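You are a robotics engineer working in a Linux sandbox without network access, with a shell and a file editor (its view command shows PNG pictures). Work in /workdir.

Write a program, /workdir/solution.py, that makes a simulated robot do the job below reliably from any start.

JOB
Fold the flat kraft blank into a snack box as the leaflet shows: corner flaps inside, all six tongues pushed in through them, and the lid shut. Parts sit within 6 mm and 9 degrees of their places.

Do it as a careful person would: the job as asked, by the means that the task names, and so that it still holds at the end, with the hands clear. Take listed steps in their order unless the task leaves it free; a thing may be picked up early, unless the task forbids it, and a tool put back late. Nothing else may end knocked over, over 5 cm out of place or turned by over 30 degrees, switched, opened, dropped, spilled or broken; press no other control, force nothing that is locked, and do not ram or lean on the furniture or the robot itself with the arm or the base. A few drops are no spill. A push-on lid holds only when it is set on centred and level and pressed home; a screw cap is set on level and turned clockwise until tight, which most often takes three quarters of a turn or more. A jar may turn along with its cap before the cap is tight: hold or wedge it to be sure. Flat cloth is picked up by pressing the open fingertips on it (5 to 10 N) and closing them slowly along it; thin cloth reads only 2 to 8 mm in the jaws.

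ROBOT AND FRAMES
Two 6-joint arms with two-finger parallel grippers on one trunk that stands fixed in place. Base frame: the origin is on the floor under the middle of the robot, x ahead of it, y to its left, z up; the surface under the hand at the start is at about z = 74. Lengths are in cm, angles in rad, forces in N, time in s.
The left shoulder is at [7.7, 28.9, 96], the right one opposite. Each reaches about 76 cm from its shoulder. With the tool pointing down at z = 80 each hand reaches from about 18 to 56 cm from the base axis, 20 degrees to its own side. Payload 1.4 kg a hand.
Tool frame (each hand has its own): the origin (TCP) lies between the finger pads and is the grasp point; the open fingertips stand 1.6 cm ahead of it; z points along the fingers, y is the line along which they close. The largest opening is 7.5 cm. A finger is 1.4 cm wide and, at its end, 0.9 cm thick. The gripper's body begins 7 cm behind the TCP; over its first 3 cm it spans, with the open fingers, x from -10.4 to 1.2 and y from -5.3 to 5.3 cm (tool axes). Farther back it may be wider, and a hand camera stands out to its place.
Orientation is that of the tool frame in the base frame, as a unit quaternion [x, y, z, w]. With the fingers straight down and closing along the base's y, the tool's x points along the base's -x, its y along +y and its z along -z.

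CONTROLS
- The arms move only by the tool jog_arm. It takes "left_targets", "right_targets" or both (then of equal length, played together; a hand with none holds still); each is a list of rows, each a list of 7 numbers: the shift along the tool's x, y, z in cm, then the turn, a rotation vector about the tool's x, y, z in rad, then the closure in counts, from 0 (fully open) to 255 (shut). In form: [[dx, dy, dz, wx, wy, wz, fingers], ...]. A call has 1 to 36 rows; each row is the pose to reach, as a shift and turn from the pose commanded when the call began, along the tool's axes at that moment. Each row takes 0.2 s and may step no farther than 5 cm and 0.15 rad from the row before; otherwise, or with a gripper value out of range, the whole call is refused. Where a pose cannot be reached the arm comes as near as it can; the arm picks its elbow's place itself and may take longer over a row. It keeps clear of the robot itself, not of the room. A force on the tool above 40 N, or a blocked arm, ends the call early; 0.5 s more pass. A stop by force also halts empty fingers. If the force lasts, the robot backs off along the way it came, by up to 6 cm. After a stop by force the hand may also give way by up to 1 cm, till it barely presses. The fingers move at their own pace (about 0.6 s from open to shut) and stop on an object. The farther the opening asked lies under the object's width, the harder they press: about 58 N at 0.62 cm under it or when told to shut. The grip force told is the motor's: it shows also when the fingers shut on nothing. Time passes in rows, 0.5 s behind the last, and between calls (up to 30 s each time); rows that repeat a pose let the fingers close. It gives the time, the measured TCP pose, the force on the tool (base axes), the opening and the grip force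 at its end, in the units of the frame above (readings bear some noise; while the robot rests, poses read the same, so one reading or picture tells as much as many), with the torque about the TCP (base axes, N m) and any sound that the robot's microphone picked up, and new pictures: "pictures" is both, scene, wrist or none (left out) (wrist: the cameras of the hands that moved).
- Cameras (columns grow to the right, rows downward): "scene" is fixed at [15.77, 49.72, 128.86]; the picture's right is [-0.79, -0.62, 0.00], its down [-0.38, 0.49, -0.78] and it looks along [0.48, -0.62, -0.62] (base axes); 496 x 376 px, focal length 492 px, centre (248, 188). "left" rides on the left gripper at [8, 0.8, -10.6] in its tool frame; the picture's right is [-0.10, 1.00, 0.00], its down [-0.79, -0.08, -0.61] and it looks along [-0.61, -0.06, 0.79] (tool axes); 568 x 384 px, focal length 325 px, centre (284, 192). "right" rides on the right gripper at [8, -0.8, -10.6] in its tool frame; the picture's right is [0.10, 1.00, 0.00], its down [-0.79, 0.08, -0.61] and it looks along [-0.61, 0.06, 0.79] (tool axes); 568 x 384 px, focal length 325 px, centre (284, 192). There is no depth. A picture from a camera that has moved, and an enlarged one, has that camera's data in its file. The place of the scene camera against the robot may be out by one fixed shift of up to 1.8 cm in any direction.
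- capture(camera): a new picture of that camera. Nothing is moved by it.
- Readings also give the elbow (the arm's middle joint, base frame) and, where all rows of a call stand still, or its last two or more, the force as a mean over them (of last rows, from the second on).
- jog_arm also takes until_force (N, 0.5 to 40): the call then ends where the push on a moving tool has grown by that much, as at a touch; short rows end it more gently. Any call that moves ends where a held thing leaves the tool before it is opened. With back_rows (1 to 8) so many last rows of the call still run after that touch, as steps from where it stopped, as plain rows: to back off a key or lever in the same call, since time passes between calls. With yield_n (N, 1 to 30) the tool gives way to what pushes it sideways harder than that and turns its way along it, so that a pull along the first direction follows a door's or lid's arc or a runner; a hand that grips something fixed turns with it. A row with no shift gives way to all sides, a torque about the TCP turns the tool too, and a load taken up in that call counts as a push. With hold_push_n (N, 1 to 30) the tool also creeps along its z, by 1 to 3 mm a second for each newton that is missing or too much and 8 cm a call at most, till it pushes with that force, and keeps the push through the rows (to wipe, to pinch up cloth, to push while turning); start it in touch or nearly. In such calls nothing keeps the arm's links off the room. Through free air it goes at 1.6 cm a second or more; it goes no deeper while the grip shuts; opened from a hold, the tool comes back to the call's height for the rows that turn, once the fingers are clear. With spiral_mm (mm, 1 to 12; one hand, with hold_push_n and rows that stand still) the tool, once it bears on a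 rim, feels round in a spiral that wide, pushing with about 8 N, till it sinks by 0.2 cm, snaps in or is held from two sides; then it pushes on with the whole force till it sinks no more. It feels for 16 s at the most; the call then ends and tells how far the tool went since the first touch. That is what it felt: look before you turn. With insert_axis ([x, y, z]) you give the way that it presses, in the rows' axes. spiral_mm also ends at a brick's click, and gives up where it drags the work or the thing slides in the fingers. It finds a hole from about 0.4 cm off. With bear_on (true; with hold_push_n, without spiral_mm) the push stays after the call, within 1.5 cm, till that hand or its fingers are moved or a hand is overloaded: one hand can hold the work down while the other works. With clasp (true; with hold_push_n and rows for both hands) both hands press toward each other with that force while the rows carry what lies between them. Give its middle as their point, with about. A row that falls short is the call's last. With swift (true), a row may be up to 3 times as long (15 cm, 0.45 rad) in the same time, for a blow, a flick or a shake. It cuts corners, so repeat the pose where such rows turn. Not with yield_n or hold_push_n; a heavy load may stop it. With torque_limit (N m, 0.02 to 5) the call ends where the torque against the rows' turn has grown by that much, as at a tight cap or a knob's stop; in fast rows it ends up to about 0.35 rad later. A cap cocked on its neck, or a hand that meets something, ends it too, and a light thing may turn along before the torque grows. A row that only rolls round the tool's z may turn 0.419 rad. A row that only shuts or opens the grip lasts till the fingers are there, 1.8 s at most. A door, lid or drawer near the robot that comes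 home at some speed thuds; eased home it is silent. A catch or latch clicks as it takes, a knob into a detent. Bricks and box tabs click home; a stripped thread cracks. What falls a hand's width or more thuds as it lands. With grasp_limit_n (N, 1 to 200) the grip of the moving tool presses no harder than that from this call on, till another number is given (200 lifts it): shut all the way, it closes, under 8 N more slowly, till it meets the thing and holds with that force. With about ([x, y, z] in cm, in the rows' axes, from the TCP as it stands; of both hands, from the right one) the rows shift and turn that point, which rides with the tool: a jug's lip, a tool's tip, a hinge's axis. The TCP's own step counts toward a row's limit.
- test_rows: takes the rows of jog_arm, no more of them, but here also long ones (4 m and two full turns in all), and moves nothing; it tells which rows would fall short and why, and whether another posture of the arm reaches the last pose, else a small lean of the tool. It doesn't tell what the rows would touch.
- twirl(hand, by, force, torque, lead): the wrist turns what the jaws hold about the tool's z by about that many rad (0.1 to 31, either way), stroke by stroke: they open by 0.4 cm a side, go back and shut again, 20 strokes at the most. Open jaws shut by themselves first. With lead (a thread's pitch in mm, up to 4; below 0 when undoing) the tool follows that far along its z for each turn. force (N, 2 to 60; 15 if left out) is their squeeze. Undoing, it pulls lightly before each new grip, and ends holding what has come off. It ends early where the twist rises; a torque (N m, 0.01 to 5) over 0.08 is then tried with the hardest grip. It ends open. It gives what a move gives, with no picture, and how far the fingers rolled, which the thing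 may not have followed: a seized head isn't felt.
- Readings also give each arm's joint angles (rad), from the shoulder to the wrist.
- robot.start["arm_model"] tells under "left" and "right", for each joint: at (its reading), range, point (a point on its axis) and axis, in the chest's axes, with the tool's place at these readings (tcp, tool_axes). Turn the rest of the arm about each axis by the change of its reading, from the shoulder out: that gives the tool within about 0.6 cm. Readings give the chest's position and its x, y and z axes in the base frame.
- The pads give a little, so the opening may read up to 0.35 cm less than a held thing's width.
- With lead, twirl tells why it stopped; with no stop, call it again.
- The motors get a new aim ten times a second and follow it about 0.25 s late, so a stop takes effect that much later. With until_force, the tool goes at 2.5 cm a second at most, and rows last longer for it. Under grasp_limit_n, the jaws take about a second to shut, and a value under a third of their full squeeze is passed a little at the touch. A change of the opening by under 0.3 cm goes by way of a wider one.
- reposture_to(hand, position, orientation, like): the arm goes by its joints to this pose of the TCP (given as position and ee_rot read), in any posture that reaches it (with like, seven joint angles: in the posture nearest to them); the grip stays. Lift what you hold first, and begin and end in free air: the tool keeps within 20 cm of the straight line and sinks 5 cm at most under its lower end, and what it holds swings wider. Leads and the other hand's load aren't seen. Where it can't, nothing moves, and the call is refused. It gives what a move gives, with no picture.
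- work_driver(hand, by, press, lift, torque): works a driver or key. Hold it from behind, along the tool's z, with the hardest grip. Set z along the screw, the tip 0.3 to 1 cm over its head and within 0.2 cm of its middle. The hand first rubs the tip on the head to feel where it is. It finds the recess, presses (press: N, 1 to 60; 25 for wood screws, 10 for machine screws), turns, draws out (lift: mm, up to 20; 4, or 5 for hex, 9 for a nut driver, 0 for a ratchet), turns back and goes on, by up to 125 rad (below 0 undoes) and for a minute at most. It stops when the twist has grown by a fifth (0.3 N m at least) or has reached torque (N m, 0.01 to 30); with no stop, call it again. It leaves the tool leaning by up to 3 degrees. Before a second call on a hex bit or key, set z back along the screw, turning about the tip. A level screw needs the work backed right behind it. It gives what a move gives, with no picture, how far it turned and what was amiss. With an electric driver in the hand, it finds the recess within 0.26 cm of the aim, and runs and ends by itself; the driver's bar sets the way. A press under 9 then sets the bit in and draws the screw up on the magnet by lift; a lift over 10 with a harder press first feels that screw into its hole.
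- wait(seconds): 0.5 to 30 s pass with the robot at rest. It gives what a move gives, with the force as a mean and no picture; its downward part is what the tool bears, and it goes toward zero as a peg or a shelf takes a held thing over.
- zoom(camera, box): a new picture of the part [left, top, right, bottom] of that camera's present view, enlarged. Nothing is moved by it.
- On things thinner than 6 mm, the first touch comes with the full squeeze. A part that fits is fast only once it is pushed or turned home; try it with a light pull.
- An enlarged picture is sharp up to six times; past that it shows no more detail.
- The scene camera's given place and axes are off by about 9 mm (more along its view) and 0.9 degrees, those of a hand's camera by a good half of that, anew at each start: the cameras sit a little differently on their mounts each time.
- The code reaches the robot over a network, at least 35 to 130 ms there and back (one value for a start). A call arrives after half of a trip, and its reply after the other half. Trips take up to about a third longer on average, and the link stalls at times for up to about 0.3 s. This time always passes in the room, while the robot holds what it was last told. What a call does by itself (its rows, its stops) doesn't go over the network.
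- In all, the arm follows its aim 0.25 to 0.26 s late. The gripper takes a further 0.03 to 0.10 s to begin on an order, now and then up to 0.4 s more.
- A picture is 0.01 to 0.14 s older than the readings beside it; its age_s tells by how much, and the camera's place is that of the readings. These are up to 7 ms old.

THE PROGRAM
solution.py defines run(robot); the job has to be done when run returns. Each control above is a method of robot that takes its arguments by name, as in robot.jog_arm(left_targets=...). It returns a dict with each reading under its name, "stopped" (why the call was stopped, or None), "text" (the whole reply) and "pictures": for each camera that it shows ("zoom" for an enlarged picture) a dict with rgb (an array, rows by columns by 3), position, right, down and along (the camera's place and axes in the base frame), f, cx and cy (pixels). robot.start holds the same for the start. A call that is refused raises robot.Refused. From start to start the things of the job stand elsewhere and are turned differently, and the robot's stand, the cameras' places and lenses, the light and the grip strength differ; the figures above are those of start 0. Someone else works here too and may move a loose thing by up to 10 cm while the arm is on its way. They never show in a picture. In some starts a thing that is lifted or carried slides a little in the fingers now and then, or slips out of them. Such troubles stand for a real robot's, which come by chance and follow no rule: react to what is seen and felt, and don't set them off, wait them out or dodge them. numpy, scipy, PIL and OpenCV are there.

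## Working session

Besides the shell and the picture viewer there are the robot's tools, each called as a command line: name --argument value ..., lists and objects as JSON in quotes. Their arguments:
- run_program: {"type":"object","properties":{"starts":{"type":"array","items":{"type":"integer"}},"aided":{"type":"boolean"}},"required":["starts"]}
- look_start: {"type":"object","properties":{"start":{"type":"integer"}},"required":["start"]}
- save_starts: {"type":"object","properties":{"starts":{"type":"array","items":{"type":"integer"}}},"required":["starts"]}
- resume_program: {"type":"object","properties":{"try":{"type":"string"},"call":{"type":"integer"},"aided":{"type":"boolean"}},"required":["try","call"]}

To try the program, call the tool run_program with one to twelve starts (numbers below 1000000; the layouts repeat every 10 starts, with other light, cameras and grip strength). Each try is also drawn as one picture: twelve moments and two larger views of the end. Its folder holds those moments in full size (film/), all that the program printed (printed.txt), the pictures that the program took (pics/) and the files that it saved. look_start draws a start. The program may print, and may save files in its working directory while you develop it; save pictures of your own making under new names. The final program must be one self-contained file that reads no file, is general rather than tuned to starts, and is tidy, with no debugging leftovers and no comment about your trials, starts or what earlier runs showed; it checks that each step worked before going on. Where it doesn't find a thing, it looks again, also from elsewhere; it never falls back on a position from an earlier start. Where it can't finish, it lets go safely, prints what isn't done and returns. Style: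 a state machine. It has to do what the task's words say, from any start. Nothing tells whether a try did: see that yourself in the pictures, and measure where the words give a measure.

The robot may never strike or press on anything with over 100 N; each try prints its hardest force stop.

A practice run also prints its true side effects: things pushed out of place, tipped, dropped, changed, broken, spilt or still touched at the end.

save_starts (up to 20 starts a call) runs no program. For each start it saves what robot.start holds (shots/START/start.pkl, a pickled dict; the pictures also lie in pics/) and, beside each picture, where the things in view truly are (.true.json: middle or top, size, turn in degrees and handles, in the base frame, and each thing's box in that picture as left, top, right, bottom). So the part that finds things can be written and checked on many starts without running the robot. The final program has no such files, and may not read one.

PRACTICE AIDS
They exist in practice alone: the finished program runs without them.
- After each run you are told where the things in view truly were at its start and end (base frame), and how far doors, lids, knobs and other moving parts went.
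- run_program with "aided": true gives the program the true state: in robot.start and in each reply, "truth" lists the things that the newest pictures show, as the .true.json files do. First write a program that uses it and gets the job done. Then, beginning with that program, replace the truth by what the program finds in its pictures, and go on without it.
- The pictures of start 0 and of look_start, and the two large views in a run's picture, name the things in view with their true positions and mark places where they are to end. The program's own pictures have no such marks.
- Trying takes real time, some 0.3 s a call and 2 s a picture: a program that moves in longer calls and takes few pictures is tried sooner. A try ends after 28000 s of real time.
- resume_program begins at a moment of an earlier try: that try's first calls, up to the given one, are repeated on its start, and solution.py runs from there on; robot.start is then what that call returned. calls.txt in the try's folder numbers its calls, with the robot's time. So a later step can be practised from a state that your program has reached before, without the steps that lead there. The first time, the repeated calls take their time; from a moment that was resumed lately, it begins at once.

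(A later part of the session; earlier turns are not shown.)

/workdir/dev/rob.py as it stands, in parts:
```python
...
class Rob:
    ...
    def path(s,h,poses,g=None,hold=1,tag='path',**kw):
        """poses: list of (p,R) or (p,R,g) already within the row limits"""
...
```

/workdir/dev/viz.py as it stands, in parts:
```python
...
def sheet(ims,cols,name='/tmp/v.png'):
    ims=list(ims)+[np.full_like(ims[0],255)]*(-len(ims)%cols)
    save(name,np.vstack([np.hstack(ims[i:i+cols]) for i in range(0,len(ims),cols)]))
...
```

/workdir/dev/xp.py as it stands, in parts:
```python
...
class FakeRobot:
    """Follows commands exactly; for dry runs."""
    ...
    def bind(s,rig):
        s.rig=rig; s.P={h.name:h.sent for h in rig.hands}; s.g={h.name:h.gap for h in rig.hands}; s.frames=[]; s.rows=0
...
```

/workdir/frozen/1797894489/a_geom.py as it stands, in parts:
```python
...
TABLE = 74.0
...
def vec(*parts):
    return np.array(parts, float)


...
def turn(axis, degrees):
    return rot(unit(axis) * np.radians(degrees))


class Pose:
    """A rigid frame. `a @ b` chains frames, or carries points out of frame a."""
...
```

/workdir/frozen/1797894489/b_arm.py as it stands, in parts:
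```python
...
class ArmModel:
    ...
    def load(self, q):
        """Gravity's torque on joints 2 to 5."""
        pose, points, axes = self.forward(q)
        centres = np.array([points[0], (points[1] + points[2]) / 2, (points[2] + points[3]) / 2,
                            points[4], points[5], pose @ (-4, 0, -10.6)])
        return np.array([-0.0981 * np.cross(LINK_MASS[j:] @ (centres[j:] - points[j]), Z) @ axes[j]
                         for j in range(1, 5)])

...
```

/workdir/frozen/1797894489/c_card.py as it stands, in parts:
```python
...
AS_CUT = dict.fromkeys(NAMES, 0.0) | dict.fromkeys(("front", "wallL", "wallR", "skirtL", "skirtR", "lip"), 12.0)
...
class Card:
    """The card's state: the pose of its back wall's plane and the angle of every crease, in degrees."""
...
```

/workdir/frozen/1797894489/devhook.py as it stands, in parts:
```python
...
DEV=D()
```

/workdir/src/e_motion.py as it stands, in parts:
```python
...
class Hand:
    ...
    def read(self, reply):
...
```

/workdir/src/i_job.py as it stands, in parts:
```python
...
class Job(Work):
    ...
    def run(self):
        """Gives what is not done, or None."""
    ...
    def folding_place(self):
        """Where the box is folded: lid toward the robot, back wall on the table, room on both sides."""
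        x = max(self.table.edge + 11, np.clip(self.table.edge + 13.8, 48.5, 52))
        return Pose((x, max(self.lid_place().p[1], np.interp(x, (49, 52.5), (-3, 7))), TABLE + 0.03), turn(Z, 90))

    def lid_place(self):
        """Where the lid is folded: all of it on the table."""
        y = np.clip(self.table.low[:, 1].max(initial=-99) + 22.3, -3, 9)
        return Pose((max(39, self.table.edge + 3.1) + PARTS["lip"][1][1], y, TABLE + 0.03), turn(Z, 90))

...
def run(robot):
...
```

View /tmp/inside.png

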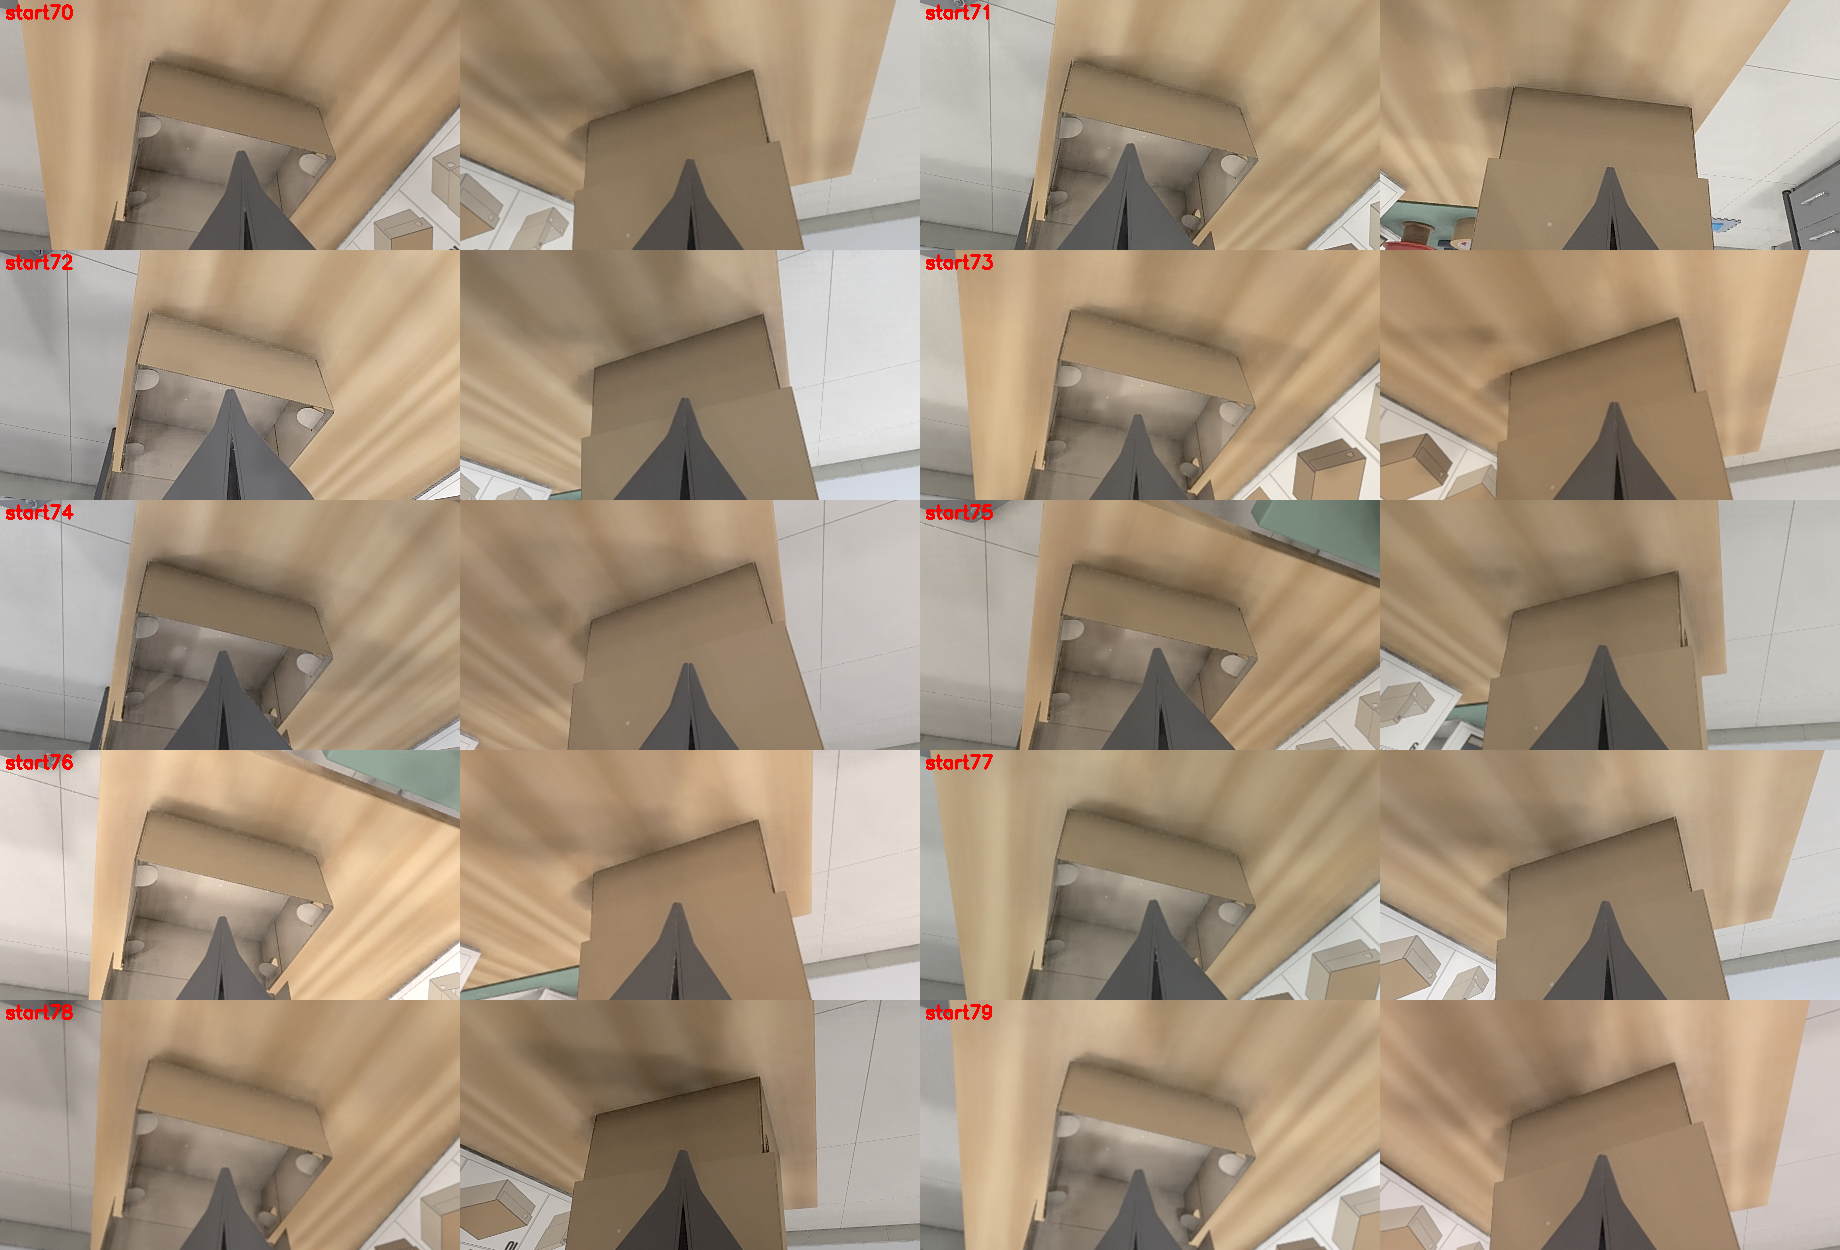

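```bash
cd /workdir; grep -h FINAL runs/07[789]_start*/log.txt | sed 's/FINAL //; s/floor=.*lip=/lip=/; s/wall.=[0-9?]* //g; s/backflap.=[0-9?]* //g; s/(\[.*//; s/tongue/T/g; s/flap/F/g' ; echo; grep -h "GAUGE" runs/07[89]_start*/log.txt | awk '{k=substr($2,1,length($2)); if($4!="?"){d=$3-$4; n[k]++; s[k]+=d; q[k]+=d*d; if(d>M[k])M[k]=d; if(d<m[k])m[k]=d}} END{for(k in n) printf "%s n=%d mean=%.1f sd=%.1f min=%.1f max=%.1f\n",k,n[k],s[k]/n[k],sqrt(q[k]/n[k]-(s[k]/n[k])^2),m[k],M[k]}'; cat dev/dry2.py
```

```text
OK lip=83 frontFL=90? skirtL=86 lidFL=91 frontTL=70? backTL=67? lidTL=34 frontFR=90 skirtR=90 lidFR=92 frontTR=67? backTR=64? lidTR=33 
BAD frontTL lip=83 frontFL=90? skirtL=89 lidFL=91 frontTL=24? backTL=66? lidTL=32 frontFR=90 skirtR=90 lidFR=92 frontTR=66? backTR=65? lidTR=35 
OK lip=84 frontFL=90? skirtL=89 lidFL=91 frontTL=65? backTL=66? lidTL=28 frontFR=90 skirtR=88 lidFR=92 frontTR=68? backTR=69? lidTR=34 
OK lip=83 frontFL=90? skirtL=85 lidFL=91 frontTL=66? backTL=67? lidTL=34 frontFR=90 skirtR=90 lidFR=92 frontTR=69? backTR=70? lidTR=36 
BAD lid,lidTR lip=84 frontFL=89 skirtL=86 lidFL=93 frontTL=69 backTL=66 lidTL=40 frontFR=90 skirtR=91 lidFR=91 frontTR=66 backTR=67 lidTR=20 
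BAD lid,lidTR lip=83 frontFL=90 skirtL=89 lidFL=92 frontTL=67 backTL=66 lidTL=42 frontFR=90 skirtR=90 lidFR=93 frontTR=70 backTR=69 lidTR=47 
BAD lid lip=84 frontFL=90 skirtL=88 lidFL=96 frontTL=67 backTL=68 lidTL=44 frontFR=90 skirtR=91 lidFR=94 frontTR=67 backTR=65 lidTR=40 
BAD skirtR lip=83 frontFL=90? skirtL=88 lidFL=92 frontTL=66? backTL=67? lidTL=39 frontFR=90 skirtR=78 lidFR=89 frontTR=70? backTR=68? lidTR=41 
OK lip=83 frontFL=90? skirtL=82 lidFL=91 frontTL=66? backTL=68? lidTL=37 frontFR=90 skirtR=82 lidFR=92 frontTR=64? backTR=69? lidTR=38 
OK lip=83 frontFL=90? skirtL=85 lidFL=92 frontTL=64? backTL=68? lidTL=36 frontFR=90 skirtR=90 lidFR=92 frontTR=65? backTR=66? lidTR=34 
OK lip=83 frontFL=90? skirtL=90 lidFL=92 frontTL=68? backTL=66? lidTL=35 frontFR=90 skirtR=90 lidFR=92 frontTR=66? backTR=66? lidTR=36 
BAD frontTL lip=84 frontFL=90? skirtL=91 lidFL=92 frontTL=53? backTL=64? lidTL=32 frontFR=90 skirtR=90 lidFR=92 frontTR=63? backTR=66? lidTR=34 
OK lip=83 frontFL=90? skirtL=82 lidFL=92 frontTL=67? backTL=71? lidTL=37 frontFR=90 skirtR=90 lidFR=92 frontTR=66? backTR=72? lidTR=41 
OK lip=83 frontFL=90? skirtL=84 lidFL=92 frontTL=71? backTL=71? lidTL=36 frontFR=90 skirtR=90 lidFR=92 frontTR=66? backTR=66? lidTR=38 
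OK lip=83 frontFL=90? skirtL=90 lidFL=92 frontTL=70? backTL=67? lidTL=35 frontFR=90 skirtR=90 lidFR=92 frontTR=65? backTR=70? lidTR=37 
OK lip=83 frontFL=90? skirtL=83 lidFL=91 frontTL=67? backTL=68? lidTL=35 frontFR=90 skirtR=88 lidFR=91 frontTR=65? backTR=69? lidTR=41 
OK lip=83 frontFL=90? skirtL=91 lidFL=92 frontTL=67? backTL=70? lidTL=33 frontFR=90 skirtR=90 lidFR=92 frontTR=69? backTR=64? lidTR=33 
OK lip=83 frontFL=90? skirtL=91 lidFL=92 frontTL=62? backTL=66? lidTL=36 frontFR=90 skirtR=90 lidFR=92 frontTR=65? backTR=67? lidTR=33 
OK lip=83 frontFL=90? skirtL=82 lidFL=94 frontTL=72? backTL=68? lidTL=43 frontFR=90 skirtR=90 lidFR=92 frontTR=63? backTR=68? lidTR=33 
OK lip=83 frontFL=90? skirtL=84 lidFL=92 frontTL=71? backTL=67? lidTL=34 frontFR=90 skirtR=90 lidFR=92 frontTR=66? backTR=70? lidTR=33 
OK lip=83 frontFL=90? skirtL=91 lidFL=92 frontTL=67? backTL=67? lidTL=34 frontFR=90 skirtR=90 lidFR=92 frontTR=66? backTR=68? lidTR=33 
OK lip=83 frontFL=90? skirtL=90 lidFL=92 frontTL=69? backTL=67? lidTL=34 frontFR=90 skirtR=91 lidFR=92 frontTR=65? backTR=65? lidTR=33 
OK lip=84 frontFL=90? skirtL=89 lidFL=92 frontTL=70? backTL=66? lidTL=43 frontFR=90 skirtR=89 lidFR=92 frontTR=63? backTR=69? lidTR=34 
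OK lip=83 frontFL=90? skirtL=91 lidFL=93 frontTL=68? backTL=66? lidTL=37 frontFR=90 skirtR=90 lidFR=92 frontTR=68? backTR=69? lidTR=36 
OK lip=84 frontFL=90? skirtL=91 lidFL=92 frontTL=66? backTL=70? lidTL=36 frontFR=90 skirtR=90 lidFR=92 frontTR=66? backTR=66? lidTR=36 
OK lip=83 frontFL=90? skirtL=91 lidFL=92 frontTL=66? backTL=71? lidTL=33 frontFR=90 skirtR=90 lidFR=92 frontTR=64? backTR=64? lidTR=33 
OK lip=84 frontFL=90? skirtL=90 lidFL=92 frontTL=67? backTL=64? lidTL=35 frontFR=90 skirtR=90 lidFR=92 frontTR=68? backTR=71? lidTR=38 
OK lip=83 frontFL=90? skirtL=91 lidFL=92 frontTL=68? backTL=65? lidTL=33 frontFR=90 skirtR=90 lidFR=92 frontTR=65? backTR=68? lidTR=37 
OK lip=83 frontFL=90? skirtL=86 lidFL=90 frontTL=66? backTL=70? lidTL=40 frontFR=90 skirtR=90 lidFR=92 frontTR=69? backTR=68? lidTR=33 
OK lip=83 frontFL=90? skirtL=91 lidFL=92 frontTL=68? backTL=63? lidTL=35 frontFR=90 skirtR=90 lidFR=92 frontTR=69? backTR=68? lidTR=32 

lidtongueL n=20 mean=-6.6 sd=3.5 min=-15.6 max=0.0
backtongueR n=21 mean=-0.0 sd=0.6 min=-1.2 max=1.5
fronttongueR n=20 mean=0.3 sd=0.9 min=-1.9 max=2.6
lidtongueR n=20 mean=-6.3 sd=2.6 min=-12.9 max=0.0
backtongueL n=22 mean=-5.6 sd=18.9 min=-66.2 max=1.8
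fronttongueL n=22 mean=-6.1 sd=19.6 min=-69.2 max=2.8
"""Dry-run the state machine on a layout with its real calibration and table.  usage: dry2.py LAYOUT [statements]"""
import sys,os; sys.path.insert(0,'/workdir/dev'); os.makedirs('/tmp/dry',exist_ok=True); os.chdir('/tmp/dry')
from xp import *
k=int(sys.argv[1]); robot=FakeRobot()
o=start(f'069_start1{k}',48,robot); rig=o['rig']; rig.robot=robot
for h in rig.hands: h.checks=1000
card,table=pickle.load(open(f'/tmp/table{k}.pkl','rb'))
w=Job(rig); w.card=w.seen=card; w.table=table; w.things=table.things; DEV.verbose=False; DEV.shot=lambda *a:None
exec('\n'.join(sys.argv[2:]))
print('goal',w.folding_place().p,w.lid_place().p)
try: print(w.run())
except StopIteration: pass
print('rows',robot.rows)
if DEV.shots: sheet(DEV.shots,3)
```

```bash
cd /workdir; for s in runs/079_start6*; do echo $s; grep -h "poked\|smoothed\|GAUGE lid\|pressed\|stood" $s/log.txt | sed 's/gap=.*//; s/box=.*//' | tr -s ' ' | tr '\n' '|' | sed 's/lidtongue/T/g; s/lidflap/F/g; s/skirt/S/g; s/lip=[0-9.?]* //g'; echo; done
```

```text
runs/079_start60
 poked SR=90.9 TR=73.7 FR=97.5 | unpoked SR=88.0 TR=41.0 FR=93.8 | smoothed SR=90.0 TR=41.0 FR=93.8 | GAUGE TR 39.5 41.3| poked SL=90.8 TL=75.1 FL=91.2 | unpoked SL=90.8 TL=43.3 FL=91.3 | smoothed SL=90.9 TL=43.3 FL=94.3 | GAUGE TL 35.5 43.3| stood lid=0.4 SL=90.9 SR=90.3 | pressed lid=91.3 SL=90.8 SR=90.3 TL=25.4 TR=29.5 |
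runs/079_start61
 poked SR=90.8 TR=74.4 FR=93.5 | unpoked SR=90.4 TR=41.5 FR=93.5 | smoothed SR=90.9 TR=41.5 FR=94.8 | GAUGE TR 36.5 41.7| poked SL=90.9 TL=75.2 FL=93.7 | unpoked SL=88.5 TL=43.5 FL=93.0 | smoothed SL=90.1 TL=43.5 FL=92.9 | GAUGE TL 37.5 43.5| stood lid=0.0 SL=90.1 SR=90.7 | pressed lid=91.3 SL=90.1 SR=90.7 TL=30.2 TR=26.6 |
runs/079_start62
 poked SR=90.9 TR=75.8 FR=97.2 | unpoked SR=90.4 TR=42.4 FR=94.5 | smoothed SR=90.8 TR=42.4 FR=94.5 | GAUGE TR 29.5 42.4| poked SL=91.0 TL=97.5 FL=100.4 | unpoked SL=90.9 TL=54.1 FL=96.3 | smoothed SL=90.5 TL=54.1 FL=93.6 | GAUGE TL 44.5 54.1| stood lid=-0.6 SL=90.4 SR=90.6 | pressed lid=91.3 SL=88.9 SR=89.0 TL=42.8 TR=33.4 |
runs/079_start63
 poked SR=90.9 TR=77.6 FR=92.9 | unpoked SR=90.8 TR=45.2 FR=91.9 | smoothed SR=90.9 TR=45.2 FR=94.2 | GAUGE TR 38.5 45.3| poked SL=90.8 TL=84.3 FL=92.7 | unpoked SL=90.8 TL=46.9 FL=91.4 | smoothed SL=90.8 TL=46.8 FL=91.6 | GAUGE TL 40.5 46.7| stood lid=1.0 SL=90.8 SR=90.4 | pressed lid=91.3 SL=90.8 SR=90.3 TL=26.5 TR=? |
runs/079_start64
 poked SR=90.9 TR=79.6 FR=93.2 | unpoked SR=90.5 TR=46.2 FR=91.7 | smoothed SR=90.9 TR=46.2 FR=93.4 | GAUGE TR 39.5 46.5| poked SL=90.9 TL=75.9 FL=92.9 | unpoked SL=89.8 TL=45.9 FL=92.7 | smoothed SL=90.9 TL=45.9 FL=94.5 | GAUGE TL 38.5 46.3| stood lid=-0.4 SL=90.9 SR=90.6 | pressed lid=91.3 SL=90.8 SR=90.6 TL=26.3 TR=25.6 |
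runs/079_start65
 poked SR=90.8 TR=75.9 FR=92.2 | unpoked SR=90.0 TR=42.5 FR=91.4 | smoothed SR=90.8 TR=42.5 FR=92.6 | GAUGE TR 39.5 42.5| poked SL=90.9 TL=73.5 FL=93.6 | unpoked SL=89.6 TL=41.5 FL=92.9 | smoothed SL=90.9 TL=41.5 FL=94.6 | GAUGE TL 36.5 41.9| stood lid=2.2 SL=90.8 SR=90.1 | pressed lid=91.3 SL=90.8 SR=90.1 TL=25.5 TR=29.6 |
runs/079_start66
 poked SR=90.9 TR=81.9 FR=93.2 | unpoked SR=90.4 TR=48.2 FR=93.1 | smoothed SR=90.6 TR=48.2 FR=93.1 | GAUGE TR 43.5 48.3| poked SL=90.8 TL=77.4 FL=91.3 | unpoked SL=90.8 TL=45.2 FL=91.5 | smoothed SL=90.0 TL=45.2 FL=91.9 | GAUGE TL 39.5 45.0| stood lid=0.1 SL=89.9 SR=90.5 | pressed lid=91.3 SL=89.9 SR=90.4 TL=26.6 TR=26.9 |
runs/079_start67
 poked SR=90.8 TR=77.6 FR=92.4 | unpoked SR=89.6 TR=48.4 FR=92.2 | smoothed SR=89.6 TR=48.4 FR=92.2 | GAUGE TR 39.5 48.5| poked SL=90.8 TL=73.9 FL=92.0 | unpoked SL=90.4 TL=42.0 FL=92.2 | smoothed SL=90.9 TL=41.9 FL=93.5 | GAUGE TL 37.5 42.2| stood lid=0.2 SL=90.8 SR=90.2 | pressed lid=91.3 SL=90.8 SR=90.1 TL=26.0 TR=32.0 |
runs/079_start68
 poked SR=90.9 TR=74.0 FR=93.8 | unpoked SR=89.9 TR=41.5 FR=93.3 | smoothed SR=90.7 TR=41.5 FR=93.3 | GAUGE TR 37.5 41.7| poked SL=90.8 TL=91.4 FL=92.1 | unpoked SL=90.8 TL=51.3 FL=91.8 | smoothed SL=88.2 TL=51.3 FL=91.4 | GAUGE TL 35.5 51.1| stood lid=0.6 SL=88.1 SR=90.6 | pressed lid=91.3 SL=85.5 SR=90.6 TL=40.2 TR=26.4 |
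runs/079_start69
 poked SR=90.9 TR=74.9 FR=92.9 | unpoked SR=89.1 TR=41.5 FR=92.4 | smoothed SR=90.0 TR=41.5 FR=92.4 | GAUGE TR 38.5 41.7| poked SL=90.9 TL=75.6 FL=93.3 | unpoked SL=89.9 TL=45.8 FL=93.0 | smoothed SL=90.9 TL=45.8 FL=94.5 | GAUGE TL 42.5 45.9| stood lid=0.0 SL=90.9 SR=90.0 | pressed lid=91.3 SL=90.8 SR=90.0 TL=25.6 TR=32.3 |
```

```bash
cd /workdir; nproc; free -g | head -2; cat dev/xp.py; ls /tmp/table*.pkl; grep -h TABLE runs/079_start6*/log.txt; grep -h "drag" runs/079_start6*/log.txt
```

```text
2
               total        used        free      shared  buff/cache   available
Mem:               3           0           3           0           0           3
"""Experiment helpers."""
from viz import *
from i_job import *
from devhook import DEV
def collar(x,y):
    a=np.linspace(0,6.28,60); return np.array([(x+7.7*np.cos(t),y+7.7*np.sin(t),z) for t in a for z in (75.5,77.4)])
class FakeRobot:
    """Follows commands exactly; for dry runs."""
    Refused=RuntimeError
    def __init__(s): s.start={}; s.hands=None; s.fake=True
    def bind(s,rig):
        s.rig=rig; s.P={h.name:h.sent for h in rig.hands}; s.g={h.name:h.gap for h in rig.hands}; s.frames=[]; s.rows=0
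    def reply(s):
        r=dict(stopped=None,text='',pictures={})
        for h in s.rig.hands:
            n=h.name; q=h.goal; P=h.model.forward(q)[0].backed(TIP)
            r.update({n+'_position':P.p,n+'_ee_rot':Rotation.from_matrix(P.R).as_quat(),n+'_joint angles':np.insert(q,2,0),n+'_opening':h.gap,n+'_force':np.zeros(3)})
        return r
    def jog_arm(s,**k):
        s.rows+=len(k.get('left_targets') or k.get('right_targets')); return s.reply()
    def wait(s,**k): return s.reply()
    def capture(s,camera,**k):
        p=dict(rgb=np.zeros((4,4,3),'u1'),f=300,cx=2,cy=2)
        return dict(stopped=None,text='',pictures={camera:p,'zoom':p})
    zoom=capture
def start(run,n,robot):
    o=load(run,n,robot); DEV.rig=o['rig']
    if isinstance(robot,FakeRobot): robot.bind(o['rig']); DEV.fake=True
    return o
def aer(s,R):
    h=type('H',(),dict(model=type('M',(),dict(side=1))))
    R=R if s>0 else MIRROR@R@MIRROR; z=R[:,2]; az=np.degrees(np.arctan2(z[1],z[0])); el=np.degrees(np.arcsin(-z[2])); r=held(h,az,el,0).T@R
    return tuple(int(round(v)) for v in (az,el,np.degrees(np.arctan2(r[1,0],r[0,0]))))
def suf(h): return 'R' if h.model.side>0 else 'L'
def keep(w): snap(dict(rig=w.rig,card=(w.card.pose,w.card.angles),things=w.things),w.rig)
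def resume(run,n,robot,cls=Job):
    o=start(run,n,robot); return cls(o['rig'],Card(*o['card']),o['things'])
def tv(rig,*names,cams=('left','right','scene')):
    r=rig.robot
    if isinstance(r.r,FakeRobot): return [0]*len(names)
    n=r.n+1
    for c in cams:
        rig.picture(c); t=DEV.true(n)
        if all(k in t for k in names): break
    return [t.get(k,'?') for k in names]
def boxat(rig):
    b=rig.robot.box
    return '' if b is None else f"box={b[0]['centre']} {b[0]['yaw']} t{b[0]['tilt']}"
def drive(w,stop=None,limit=12,troubles=2):
    import traceback
    for _ in range(limit):
        state,arg=w.next_state()
        if state is None or state.__name__==stop: break
        print('STATE',state.__name__,arg)
        try: state(arg)
        except Trouble as e:
            print('TROUBLE',str(e)[:300]); traceback.print_exc(limit=-2,file=sys.stdout); troubles-=1
            if troubles<0 or DEV.fake: break
            for h in w.rig.hands:
                w.rig.press(h,0*Z); w.rig.grip(h,max(h.gap,ONE_FINGER)); w.withdraw(h)
            w.survey('floor',PANELS)
        keep(w)
/tmp/table0.pkl
/tmp/table1.pkl
/tmp/table2.pkl
/tmp/table3.pkl
/tmp/table4.pkl
/tmp/table5.pkl
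/tmp/table7.pkl
/tmp/table8.pkl
/tmp/table9.pkl
  TABLE edge 31.0 end 25.5 foot 67.4 slope -0.15 low 416 ymax -22.0
  TABLE edge 41.5 end 30.099999999999998 foot 77.5 slope -0.19 low 436 ymax -19.0
  TABLE edge 41.4 end 30.5 foot 81.5 slope 0.00 low 559 ymax -17.0
  TABLE edge 31.5 end 35.5 foot 65.0 slope 0.00 low 403 ymax -12.0
  TABLE edge 41.0 end 25.0 foot 81.5 slope 0.00 low 469 ymax -23.0
  TABLE edge 37.0 end 19.5 foot 70.0 slope 0.00 low 312 ymax -28.0
  TABLE edge 36.0 end 20.5 foot 75.0 slope -0.10 low 320 ymax -27.0
  TABLE edge 30.5 end 25.5 foot 65.9 slope 0.04 low 414 ymax -22.0
  TABLE edge 36.0 end 27.599999999999987 foot 70.5 slope -0.20 low 543 ymax -17.0
  TABLE edge 31.0 end 29.0 foot 67.9 slope 0.04 low 457 ymax -17.0
   drag right wallL 19 -10.2
   drag right wallL 19 -10.5
   drag right wallL 19 -10.5
   drag right wallL 13 -7.0
   drag right wallL 19 -10.5
   drag right wallL 19 -10.4
   drag right wallL 19 -9.7
   drag right wallL 19 -10.5
   drag right front 11 -4.2
   drag right wallL 19 -10.2
   drag right wallL 17 -8.1
   drag right wallL 19 -10.6
   drag right wallL 13 -7.5
   drag right wallL 19 -10.5
```

```bash
cd /workdir; cat > dev/dry3.py <<'EOF'
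"""Dry-run the state machine on a made-up layout.  usage: dry3.py CX CY DX DY ANGLE CAL [statements]"""
import sys,os; sys.path.insert(0,'/workdir/dev'); os.makedirs('/tmp/dry',exist_ok=True); os.chdir('/tmp/dry')
from xp import *
cx,cy,dx,dy,ang=map(float,sys.argv[1:6]); k=int(sys.argv[6]); robot=FakeRobot()
def snap1(run):
    ns=sorted(int(f.split('_')[-1][:-4]) for f in glob.glob(f'/workdir/runs/{run}/snap_*.pkl')); return pickle.load(open(f'/workdir/runs/{run}/snap_{ns[2]}.pkl','rb'))
w=snap1(f'079_start6{k}'); robot.bind(w.rig); w.rig.robot=robot; DEV.rig=w.rig; DEV.fake=True
table=snap1('079_start67').table; s=vec(cx-43.5,cy+30,0)
table.edge+=s[0]; table.end+=s[1]; table.low=table.low+s; table.things=table.things+s
w.table=table; w.things=table.things
w.card=w.seen=Card(Pose((cx+dx,cy+dy,TABLE+0.03),turn(Z,ang)),AS_CUT); DEV.verbose=False; DEV.shot=lambda *a:None
exec('\n'.join(sys.argv[7:]))
print('LAYOUT',*sys.argv[1:7],'goal',w.folding_place().p,w.lid_place().p)
try: print('RESULT',w.run())
except StopIteration: print('RESULT stopped')
print('rows',robot.rows)
if DEV.shots: sheet(DEV.shots,3)
EOF
mkdir -p /tmp/d3; python3 - <<'EOF' > /tmp/d3/jobs.txt
import numpy as np
r=np.random.default_rng(5)
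for rep in range(3):
  for cx in (43.5,48.5,53.5):
    for cy in (-20,-25,-30,-35):
        print(cx,cy,round(r.uniform(0,9 if cx<50 else 5),1),round(r.uniform(20.5,26.5),1),int(r.uniform(-45,45)),r.integers(10))
EOF
cat > /tmp/d3/run.sh <<'EOF'
export OMP_NUM_THREADS=1 OPENBLAS_NUM_THREADS=1
cd /workdir; python3 dev/dry3.py $@ > "/tmp/d3/out_$(echo $@ | tr ' ' '_').txt" 2>&1
EOF
(time cat /tmp/d3/jobs.txt | xargs -P2 -L1 bash /tmp/d3/run.sh) 2>&1 | tail -3
```

```text
Still running in the background as job /tmp/bash_jobs.1000/d51ce7bd19b7 (pid 10546).
```

```bash
cd /tmp/d3; for f in out_*; do echo "$(grep LAYOUT $f | cut -c8-34) | place x$(grep -c 'STATE.* place' $f) | $(grep 'RESULT\|TROUBLE\|Error' $f | tr '\n' ' ' | cut -c1-150) | $(awk '/^STATE/{s=$3" "$4} /choose|pick/{split($NF,a,"/"); if(a[2]>0.7) printf "%s:%s ", s, a[2]}' $f | sed 's/ t=[0-9]*//g')"; done
```

```text
43.5 -20 2.1 22.4 26 5 goal | place x1 | RESULT None  | 
43.5 -20 4.3 26.3 -16 4 goa | place x2 | RESULT None  | 
43.5 -20 7.2 25.3 1 6 goal  | place x2 | RESULT None  | 
43.5 -25 0.0 23.0 11 4 goal | place x2 | RESULT None  | 
43.5 -25 0.5 22.8 -8 2 goal | place x2 | RESULT None  | 
43.5 -25 4.6 21.9 -43 5 goa | place x2 | RESULT None  | 
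43.5 -30 0.4 20.8 44 1 goal | place x1 | RESULT None  | 
43.5 -30 8.4 21.0 31 4 goal | place x1 | RESULT None  | 
43.5 -30 8.4 26.0 -15 3 goa | place x2 | RESULT None  | 
43.5 -35 1.7 25.4 -30 9 goa | place x2 | RESULT None  | 
43.5 -35 2.1 23.1 42 6 goal | place x1 | RESULT None  | 
43.5 -35 8.6 22.9 39 3 goal | place x1 | RESULT None  | 
48.5 -20 3.6 20.9 32 8 goal | place x1 | RESULT None  | 
48.5 -20 5.0 21.9 21 1 goal | place x1 | RESULT None  | 
48.5 -20 8.1 25.6 -9 6 goal | place x2 | RESULT None  | 
48.5 -25 1.3 23.7 -21 8 goa | place x2 | RESULT None  | 
48.5 -25 6.1 20.9 5 4 goal  | place x2 | RESULT None  | 
48.5 -25 6.2 23.3 -25 6 goa | place x2 | RESULT None  | 
48.5 -30 2.4 25.8 -39 3 goa | place x2 | RESULT None  | 
48.5 -30 4.4 23.8 -35 9 goa | place x2 | RESULT None  | place:2.2 
48.5 -30 5.8 21.1 17 8 goal | place x1 | RESULT None  | 
48.5 -35 2.5 23.2 -39 8 goa | place x2 | RESULT None  | place:4.9 
48.5 -35 3.4 25.3 -27 6 goa | place x2 | RESULT None  | place:1.9 
48.5 -35 7.8 21.9 35 6 goal | place x1 | RESULT None  | 
53.5 -20 0.0 21.7 -14 2 goa | place x2 | RESULT None  | set_corner_flap frontflapL:1.4 
53.5 -20 2.0 25.3 -10 0 goa | place x2 | RESULT None  | set_corner_flap frontflapL:1.4 
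53.5 -20 4.4 20.6 18 7 goal | place x1 | RESULT None  | set_corner_flap frontflapL:1.4 
53.5 -25 2.5 23.1 -26 0 goa | place x2 | RESULT None  | 
53.5 -25 3.1 26.1 44 7 goal | place x1 | RESULT None  | 
53.5 -25 4.4 23.4 -4 9 goal | place x2 | RESULT None  | 
53.5 -30 1.6 25.3 -16 1 goa | place x2 | RESULT None  | 
53.5 -30 3.3 25.7 -14 0 goa | place x2 | RESULT None  | place:1.5 
53.5 -30 3.6 25.4 -31 3 goa | place x2 | RESULT None  | place:3.4 
53.5 -35 2.0 24.1 21 7 goal | place x1 | RESULT None  | 
53.5 -35 3.5 23.2 26 1 goal | place x1 | RESULT None  | 
53.5 -35 4.2 22.9 4 7 goal  | place x1 | RESULT None  | 
```

```bash
cd /tmp/d3; for f in out_48.5_-35_2.5* out_53.5_-30_3.6* out_48.5_-30_4.4* out_53.5_-30_3.3* out_53.5_-20_0.0*; do head -14 $f | grep -v "edge\|risen\|Warn\|ret" | cut -c1-120; echo; done
```

```text
LAYOUT 48.5 -35 2.5 23.2 -39 8 goal [49.3  -2.14 74.03] [62.9  -3.   74.03]
STATE 0 place  t=0 cpu=0
   drag right wallL 13 -7.4
   choose L (-93, 37, 29) 16.5/4.9
STATE 0 place  t=5 cpu=5
   drag right wallL 19 -10.6
STATE 0 set_corner_flap frontflapL t=6 cpu=6
   begun 0.0 0.0

LAYOUT 53.5 -30 3.6 25.4 -31 3 goal [52.    5.57 74.03] [67.5   0.3  74.03]
STATE 0 place  t=0 cpu=0
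   drag right wallL 13 -6.9
   choose L (-56, 47, -36) 11.6/3.4
STATE 0 place  t=7 cpu=7
   drag right wallL 19 -10.6
STATE 0 set_corner_flap frontflapL t=8 cpu=8
   begun 0.0 0.0

LAYOUT 48.5 -30 4.4 23.8 -35 9 goal [49.3   0.3  74.03] [62.9   0.3  74.03]
STATE 0 place  t=0 cpu=0
   drag right wallL 13 -6.8
   choose L (-88, 42, 32) 7.6/2.2
STATE 0 place  t=5 cpu=6
   drag right wallL 19 -10.6
STATE 0 set_corner_flap frontflapL t=6 cpu=7
   begun 0.0 0.0

LAYOUT 53.5 -30 3.3 25.7 -14 0 goal [52.    5.57 74.03] [67.5   0.3  74.03]
STATE 0 place  t=0 cpu=1
   drag right wallL 13 -7.2
   choose L (-76, 31, -68) 5.6/1.5
STATE 0 place  t=9 cpu=9
   drag right wallL 19 -10.6
STATE 0 set_corner_flap frontflapL t=10 cpu=10
   begun 0.0 0.0

LAYOUT 53.5 -20 0.0 21.7 -14 2 goal [52.    9.   74.03] [67.5   9.   74.03]
STATE 0 place  t=0 cpu=1
   drag right wallL 13 -6.6
STATE 0 place  t=4 cpu=4
   drag right wallL 19 -10.5
STATE 0 set_corner_flap frontflapL t=5 cpu=5
   pick R (6, 50, 8) 4.0/1.4
   begun 0.0 0.0
```

```bash
cd /workdir; python3 - <<'EOF'
import sys,glob,re,pickle; sys.path[:0]=['src','dev']
import i_job
for d in sorted(glob.glob('runs/07[89]_start*')):
    L=open(d+'/log.txt').read()
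    n=re.search(r'STATE (\d+) push_lid_tongue',L).group(1)
    w=pickle.load(open(f'{d}/snap_{n}.pkl','rb')); t=pickle.load(open(f'{d}/seen_{n}.pkl','rb'))[2]
    fin=L[L.index('FINAL'):]
    out=[]
    for s in 'LR':
        tk=re.findall(rf'taken.*skirt{s}=([\d.?]+)',L)
        out.append(f"S{s} seen {w.card.angles['skirt'+s]:.1f} true {t.get('skirt'+s)} flap {t.get('lidflap'+s)} taken {tk[:2]} final {re.search(rf'skirt{s}=(\d+)',fin).group(1)} n={w.tries['set_skirt','skirt'+s]}")
    print(d[-7:],' | '.join(out))
EOF
```

```text
start50 SL seen 87.6 true 87.0 flap 92.0 taken ['86.7', '86.7'] final 90 n=1 | SR seen 89.0 true 88.6 flap 88.9 taken ['87.5', '89.9'] final 90 n=1
start51 SL seen 91.2 true 90.2 flap 93.7 taken ['90.0', '90.0'] final 91 n=1 | SR seen 87.1 true 87.6 flap 92.3 taken ['87.5', '89.8'] final 90 n=1
start52 SL seen 86.8 true 86.6 flap 94.1 taken ['86.4', '86.4'] final 82 n=1 | SR seen 85.7 true 84.2 flap 92.2 taken ['86.1', '89.1'] final 90 n=2
start53 SL seen 91.0 true 90.3 flap 94.5 taken ['90.2', '90.2'] final 84 n=2 | SR seen 89.2 true 87.4 flap 91.0 taken ['88.8', '88.2'] final 90 n=1
start54 SL seen 87.5 true 86.4 flap 91.7 taken ['86.2', '86.2'] final 90 n=1 | SR seen 89.3 true 89.0 flap 93.2 taken ['90.5', '90.1'] final 90 n=2
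start55 SL seen 89.1 true 87.8 flap 93.7 taken ['87.7', '87.6'] final 83 n=1 | SR seen 87.6 true 85.9 flap 91.5 taken ['88.1', '88.3'] final 88 n=1
start56 SL seen 86.8 true 85.4 flap 91.7 taken ['85.4', '85.4'] final 91 n=3 | SR seen 86.8 true 85.4 flap 88.5 taken ['89.1', '90.8'] final 90 n=3
start57 SL seen 88.2 true 87.4 flap 93.3 taken ['87.2', '87.2'] final 91 n=1 | SR seen 88.4 true 87.0 flap 91.7 taken ['88.9', '89.5'] final 90 n=1
start58 SL seen 91.1 true 89.7 flap 90.9 taken ['89.4', '89.4'] final 82 n=1 | SR seen 87.9 true 88.2 flap 89.0 taken ['87.6', '90.4'] final 90 n=1
start59 SL seen 88.8 true 87.7 flap 93.9 taken ['87.6', '87.5'] final 84 n=1 | SR seen 88.0 true 87.2 flap 93.6 taken ['88.1', '90.1'] final 90 n=1
start60 SL seen 88.6 true 87.1 flap 88.8 taken ['86.9', '86.9'] final 91 n=1 | SR seen 88.6 true 87.8 flap 93.9 taken ['88.9', '90.0'] final 90 n=1
start61 SL seen 88.1 true 86.8 flap 93.0 taken ['86.6', '86.6'] final 90 n=1 | SR seen 89.8 true 90.3 flap 93.6 taken ['91.1', '90.9'] final 91 n=2
start62 SL seen 90.9 true 90.3 flap 93.7 taken ['90.2', '90.2'] final 89 n=1 | SR seen 90.8 true 91.1 flap 91.1 taken ['91.6', '90.8'] final 89 n=2
start63 SL seen 87.3 true 85.8 flap 88.7 taken ['85.8', '85.8'] final 91 n=4 | SR seen 88.3 true 87.8 flap 91.7 taken ['88.4', '90.0'] final 90 n=1
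start64 SL seen 86.9 true 86.1 flap 92.8 taken ['85.9', '85.8'] final 91 n=2 | SR seen 88.9 true 88.9 flap 91.7 taken ['90.3', '90.8'] final 90 n=2
start65 SL seen 85.4 true 84.2 flap 93.0 taken ['83.9', '83.9'] final 91 n=1 | SR seen 89.4 true 88.0 flap 91.4 taken ['89.9', '90.8'] final 90 n=1
start66 SL seen 88.7 true 87.9 flap 91.9 taken ['84.9', '84.7'] final 90 n=1 | SR seen 89.9 true 89.6 flap 93.2 taken ['91.1', '90.6'] final 90 n=2
start67 SL seen 89.1 true 88.3 flap 89.1 taken ['88.2', '88.1'] final 91 n=1 | SR seen 87.6 true 86.7 flap 92.2 taken ['88.7', '89.6'] final 90 n=1
start68 SL seen 88.8 true 87.2 flap 91.4 taken ['86.9', '86.9'] final 86 n=2 | SR seen 87.5 true 87.1 flap 93.3 taken ['88.2', '90.7'] final 90 n=1
start69 SL seen 86.7 true 86.1 flap 93.0 taken ['86.0', '86.0'] final 91 n=1 | SR seen 85.7 true 84.9 flap 92.4 taken ['85.9', '90.0'] final 90 n=1
```

```bash
cd /workdir; python3 - <<'EOF'
import sys,glob,re,pickle; sys.path[:0]=['src','dev']
import i_job
for d in sorted(glob.glob('runs/07[89]_start*')):
    L=open(d+'/log.txt').read()
    n=re.search(r'END (\d+)',L).group(1)
    w=pickle.load(open(f'{d}/snap_{n}.pkl','rb')); fin=L[L.index('FINAL'):]
    print(d[-7:],*[f"{k} {w.card.angles[k]:.1f}/{re.search(rf' {k}=(\d+)',fin).group(1)}" for k in ('skirtL','skirtR','lip','lid')], sorted(glob.glob(d+'/seen_*.png'),key=lambda s:int(s.split('_')[-1][:-4]))[-1][-12:])
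EOF
cp $(ls runs/078_start58/seen_*.png | sort -t_ -k3 -n | tail -1) /tmp/last.png
```

```text
start50 skirtL 90.5/90 skirtR 89.0/90 lip 82.9/83 lid 92.0/91 seen_838.png
start51 skirtL 90.5/91 skirtR 90.1/90 lip 83.3/84 lid 91.8/91 seen_783.png
start52 skirtL 82.2/82 skirtR 90.0/90 lip 84.1/83 lid 91.6/91 seen_827.png
start53 skirtL 83.0/84 skirtR 89.5/90 lip 83.3/83 lid 91.5/91 seen_840.png
start54 skirtL 90.5/90 skirtR 90.1/90 lip 83.0/83 lid 90.5/91 seen_866.png
start55 skirtL 84.0/83 skirtR 88.7/88 lip 83.6/83 lid 94.3/91 seen_778.png
start56 skirtL 90.5/91 skirtR 90.5/90 lip 83.8/83 lid 93.9/91 een_1084.png
start57 skirtL 90.5/91 skirtR 90.1/90 lip 83.3/83 lid 90.4/91 seen_850.png
start58 skirtL 82.8/82 skirtR 89.9/90 lip 83.4/83 lid 91.4/91 een_1300.png
start59 skirtL 82.5/84 skirtR 89.9/90 lip 83.4/83 lid 91.7/91 seen_964.png
start60 skirtL 90.5/91 skirtR 90.4/90 lip 84.1/83 lid 91.4/91 seen_880.png
start61 skirtL 90.2/90 skirtR 90.5/91 lip 83.1/83 lid 91.9/91 seen_827.png
start62 skirtL 90.5/89 skirtR 89.8/89 lip 83.7/84 lid 92.1/91 seen_932.png
start63 skirtL 90.5/91 skirtR 90.2/90 lip 83.6/83 lid 91.4/91 seen_996.png
start64 skirtL 90.5/91 skirtR 90.5/90 lip 84.0/84 lid 91.1/91 seen_850.png
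start65 skirtL 90.5/91 skirtR 90.1/90 lip 83.3/83 lid 90.9/91 seen_783.png
start66 skirtL 89.0/90 skirtR 89.8/90 lip 83.3/84 lid 91.5/91 seen_838.png
start67 skirtL 90.5/91 skirtR 90.5/90 lip 83.8/83 lid 91.6/91 seen_809.png
start68 skirtL 88.5/86 skirtR 90.1/90 lip 84.9/83 lid 91.6/91 seen_838.png
start69 skirtL 90.5/91 skirtR 89.8/90 lip 84.0/83 lid 91.8/91 seen_800.png
```

View /tmp/last.png

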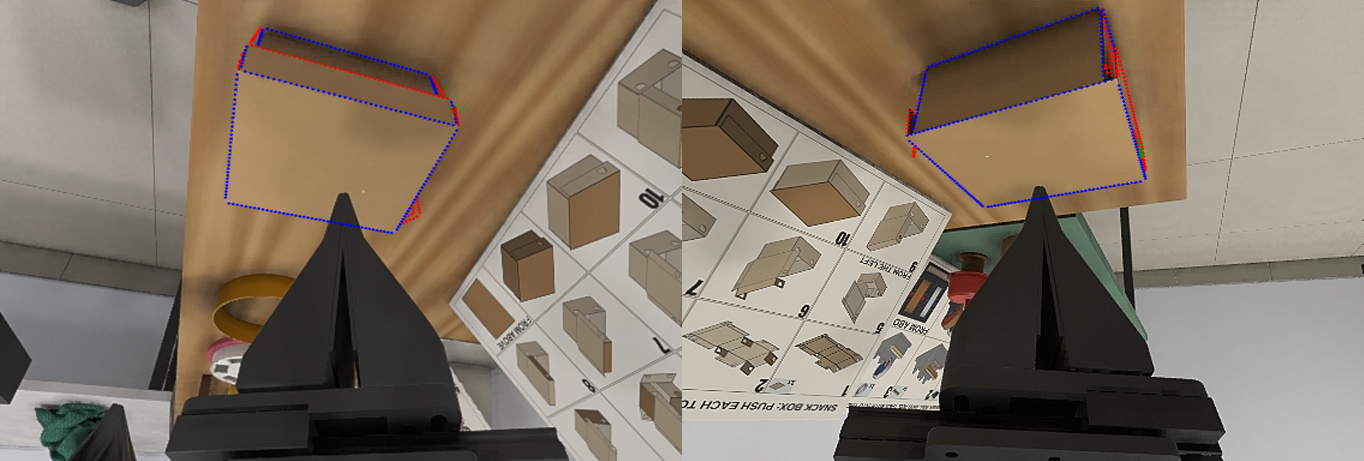

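```bash
cd /workdir; python3 - <<'EOF'
import glob,re
for d in sorted(glob.glob('runs/07[89]_start*')):
    L=open(d+'/log.txt').read(); fin=L[L.index('FINAL'):]; out=[]
    for k in ('fronttongueL','backtongueL','fronttongueR','backtongueR'):
        g=re.findall(rf'GAUGE {k} (\S+) (\S+)',L)
        out.append(' '.join(f'{a}/{b}' for a,b in g)+' -> '+re.search(rf'{k}=(\d+)',fin).group(1))
    print(d[-7:],' | '.join(f'{o:28}' for o in out), re.findall(r'squeezed.*frontflapL=(\S+) frontflapR=(\S+)',L)[:1])
EOF
```

```text
start50 64.5/65.5 -> 68              | 65.5/65.3 -> 66              | 64.5/66.4 -> 66              | 64.5/65.3 -> 66              [('93.9', '105.6')]
start51 58.5/55.7 -> 53              | 63.5/62.9 -> 64              | 62.5/62.1 -> 63              | 65.5/65.7 -> 66              [('104.8', '91.1')]
start52 64.5/65.8 -> 67              | 68.5/69.5 -> 71              | 68.5/65.9 -> 66              | 70.5/71.0 -> 72              [('91.5', '106.0')]
start53 68.5/70.5 -> 71              | 70.5/69.7 -> 71              | 66.5/66.3 -> 66              | 65.5/64.7 -> 66              [('89.6', '105.4')]
start54 68.5/69.6 -> 70              | 66.5/65.7 -> 67              | 63.5/62.6 -> 65              | 54.5/53.0 68.5/69.0 -> 70    [('104.6', '89.6')]
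start55 65.5/64.8 -> 67              | 67.5/66.5 -> 68              | 65.5/64.8 -> 65              | 66.5/66.8 -> 69              [('99.3', '99.6')]
start56 -1.5/64.9 -1.5/67.7 66.5/64.7 -> 67 | -1.5/63.1 -1.5/64.7 67.5/67.7 -> 70 | 68.5/69.4 -> 69              | 63.5/63.2 -> 64              [('97.6', '105.4')]
start57 63.5/62.6 -> 62              | 66.5/64.9 -> 66              | 64.5/63.4 -> 65              | 65.5/65.5 -> 67              [('105.5', '89.5')]
start58 73.5/73.5 68.5/68.8 -> 72    | 66.5/65.7 -> 68              | 63.5/63.1 -> 63              | 65.5/65.8 -> 68              [('92.4', '104.0')]
start59 67.5/68.5 -> 71              | 65.5/65.7 -> 67              | 66.5/66.0 -> 66              | 67.5/68.0 -> 70              [('90.6', '105.6')]
start60 66.5/64.5 -> 67              | 65.5/65.7 -> 67              | 66.5/66.3 -> 66              | 66.5/65.9 -> 68              [('89.5', '104.0')]
start61 68.5/69.4 -> 69              | 65.5/64.7 -> 67              | 62.5/62.4 -> 65              | 63.5/63.8 -> 65              [('103.6', '89.5')]
start62 67.5/67.8 -> 70              | 64.5/64.8 -> 66              | 62.5/61.6 -> 63              | 66.5/67.7 -> 69              [('98.6', '94.7')]
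start63 65.5/66.3 -> 68              | 65.5/65.2 -> 66              | 66.5/67.0 -> 68              | 67.5/67.6 -> 69              [('106.2', '90.4')]
start64 65.5/65.7 -> 66              | 67.5/68.9 -> 70              | 64.5/64.4 -> 66              | 65.5/65.4 -> 66              [('106.2', '89.6')]
start65 66.5/65.1 -> 66              | 69.5/70.3 -> 71              | 64.5/63.9 -> 64              | 63.5/63.3 -> 64              [('89.6', '105.2')]
start66  -> 67                       | 64.5/63.0 -> 64              | 66.5/66.8 -> 68              | 68.5/69.2 -> 71              [('105.9', '89.6')]
start67 65.5/64.9 -> 68              | 64.5/64.0 -> 65              | 63.5/62.0 -> 65              | 68.5/67.8 -> 68              [('99.1', '91.1')]
start68 67.5/66.4 -> 66              | 67.5/67.0 -> 70              | 65.5/66.2 -> 69              | 66.5/66.3 -> 68              [('105.9', '95.4')]
start69 66.5/67.6 -> 68              | 63.5/61.7 -> 63              | 66.5/67.1 -> 69              | 66.5/66.3 -> 68              [('104.7', '92.4')]
```

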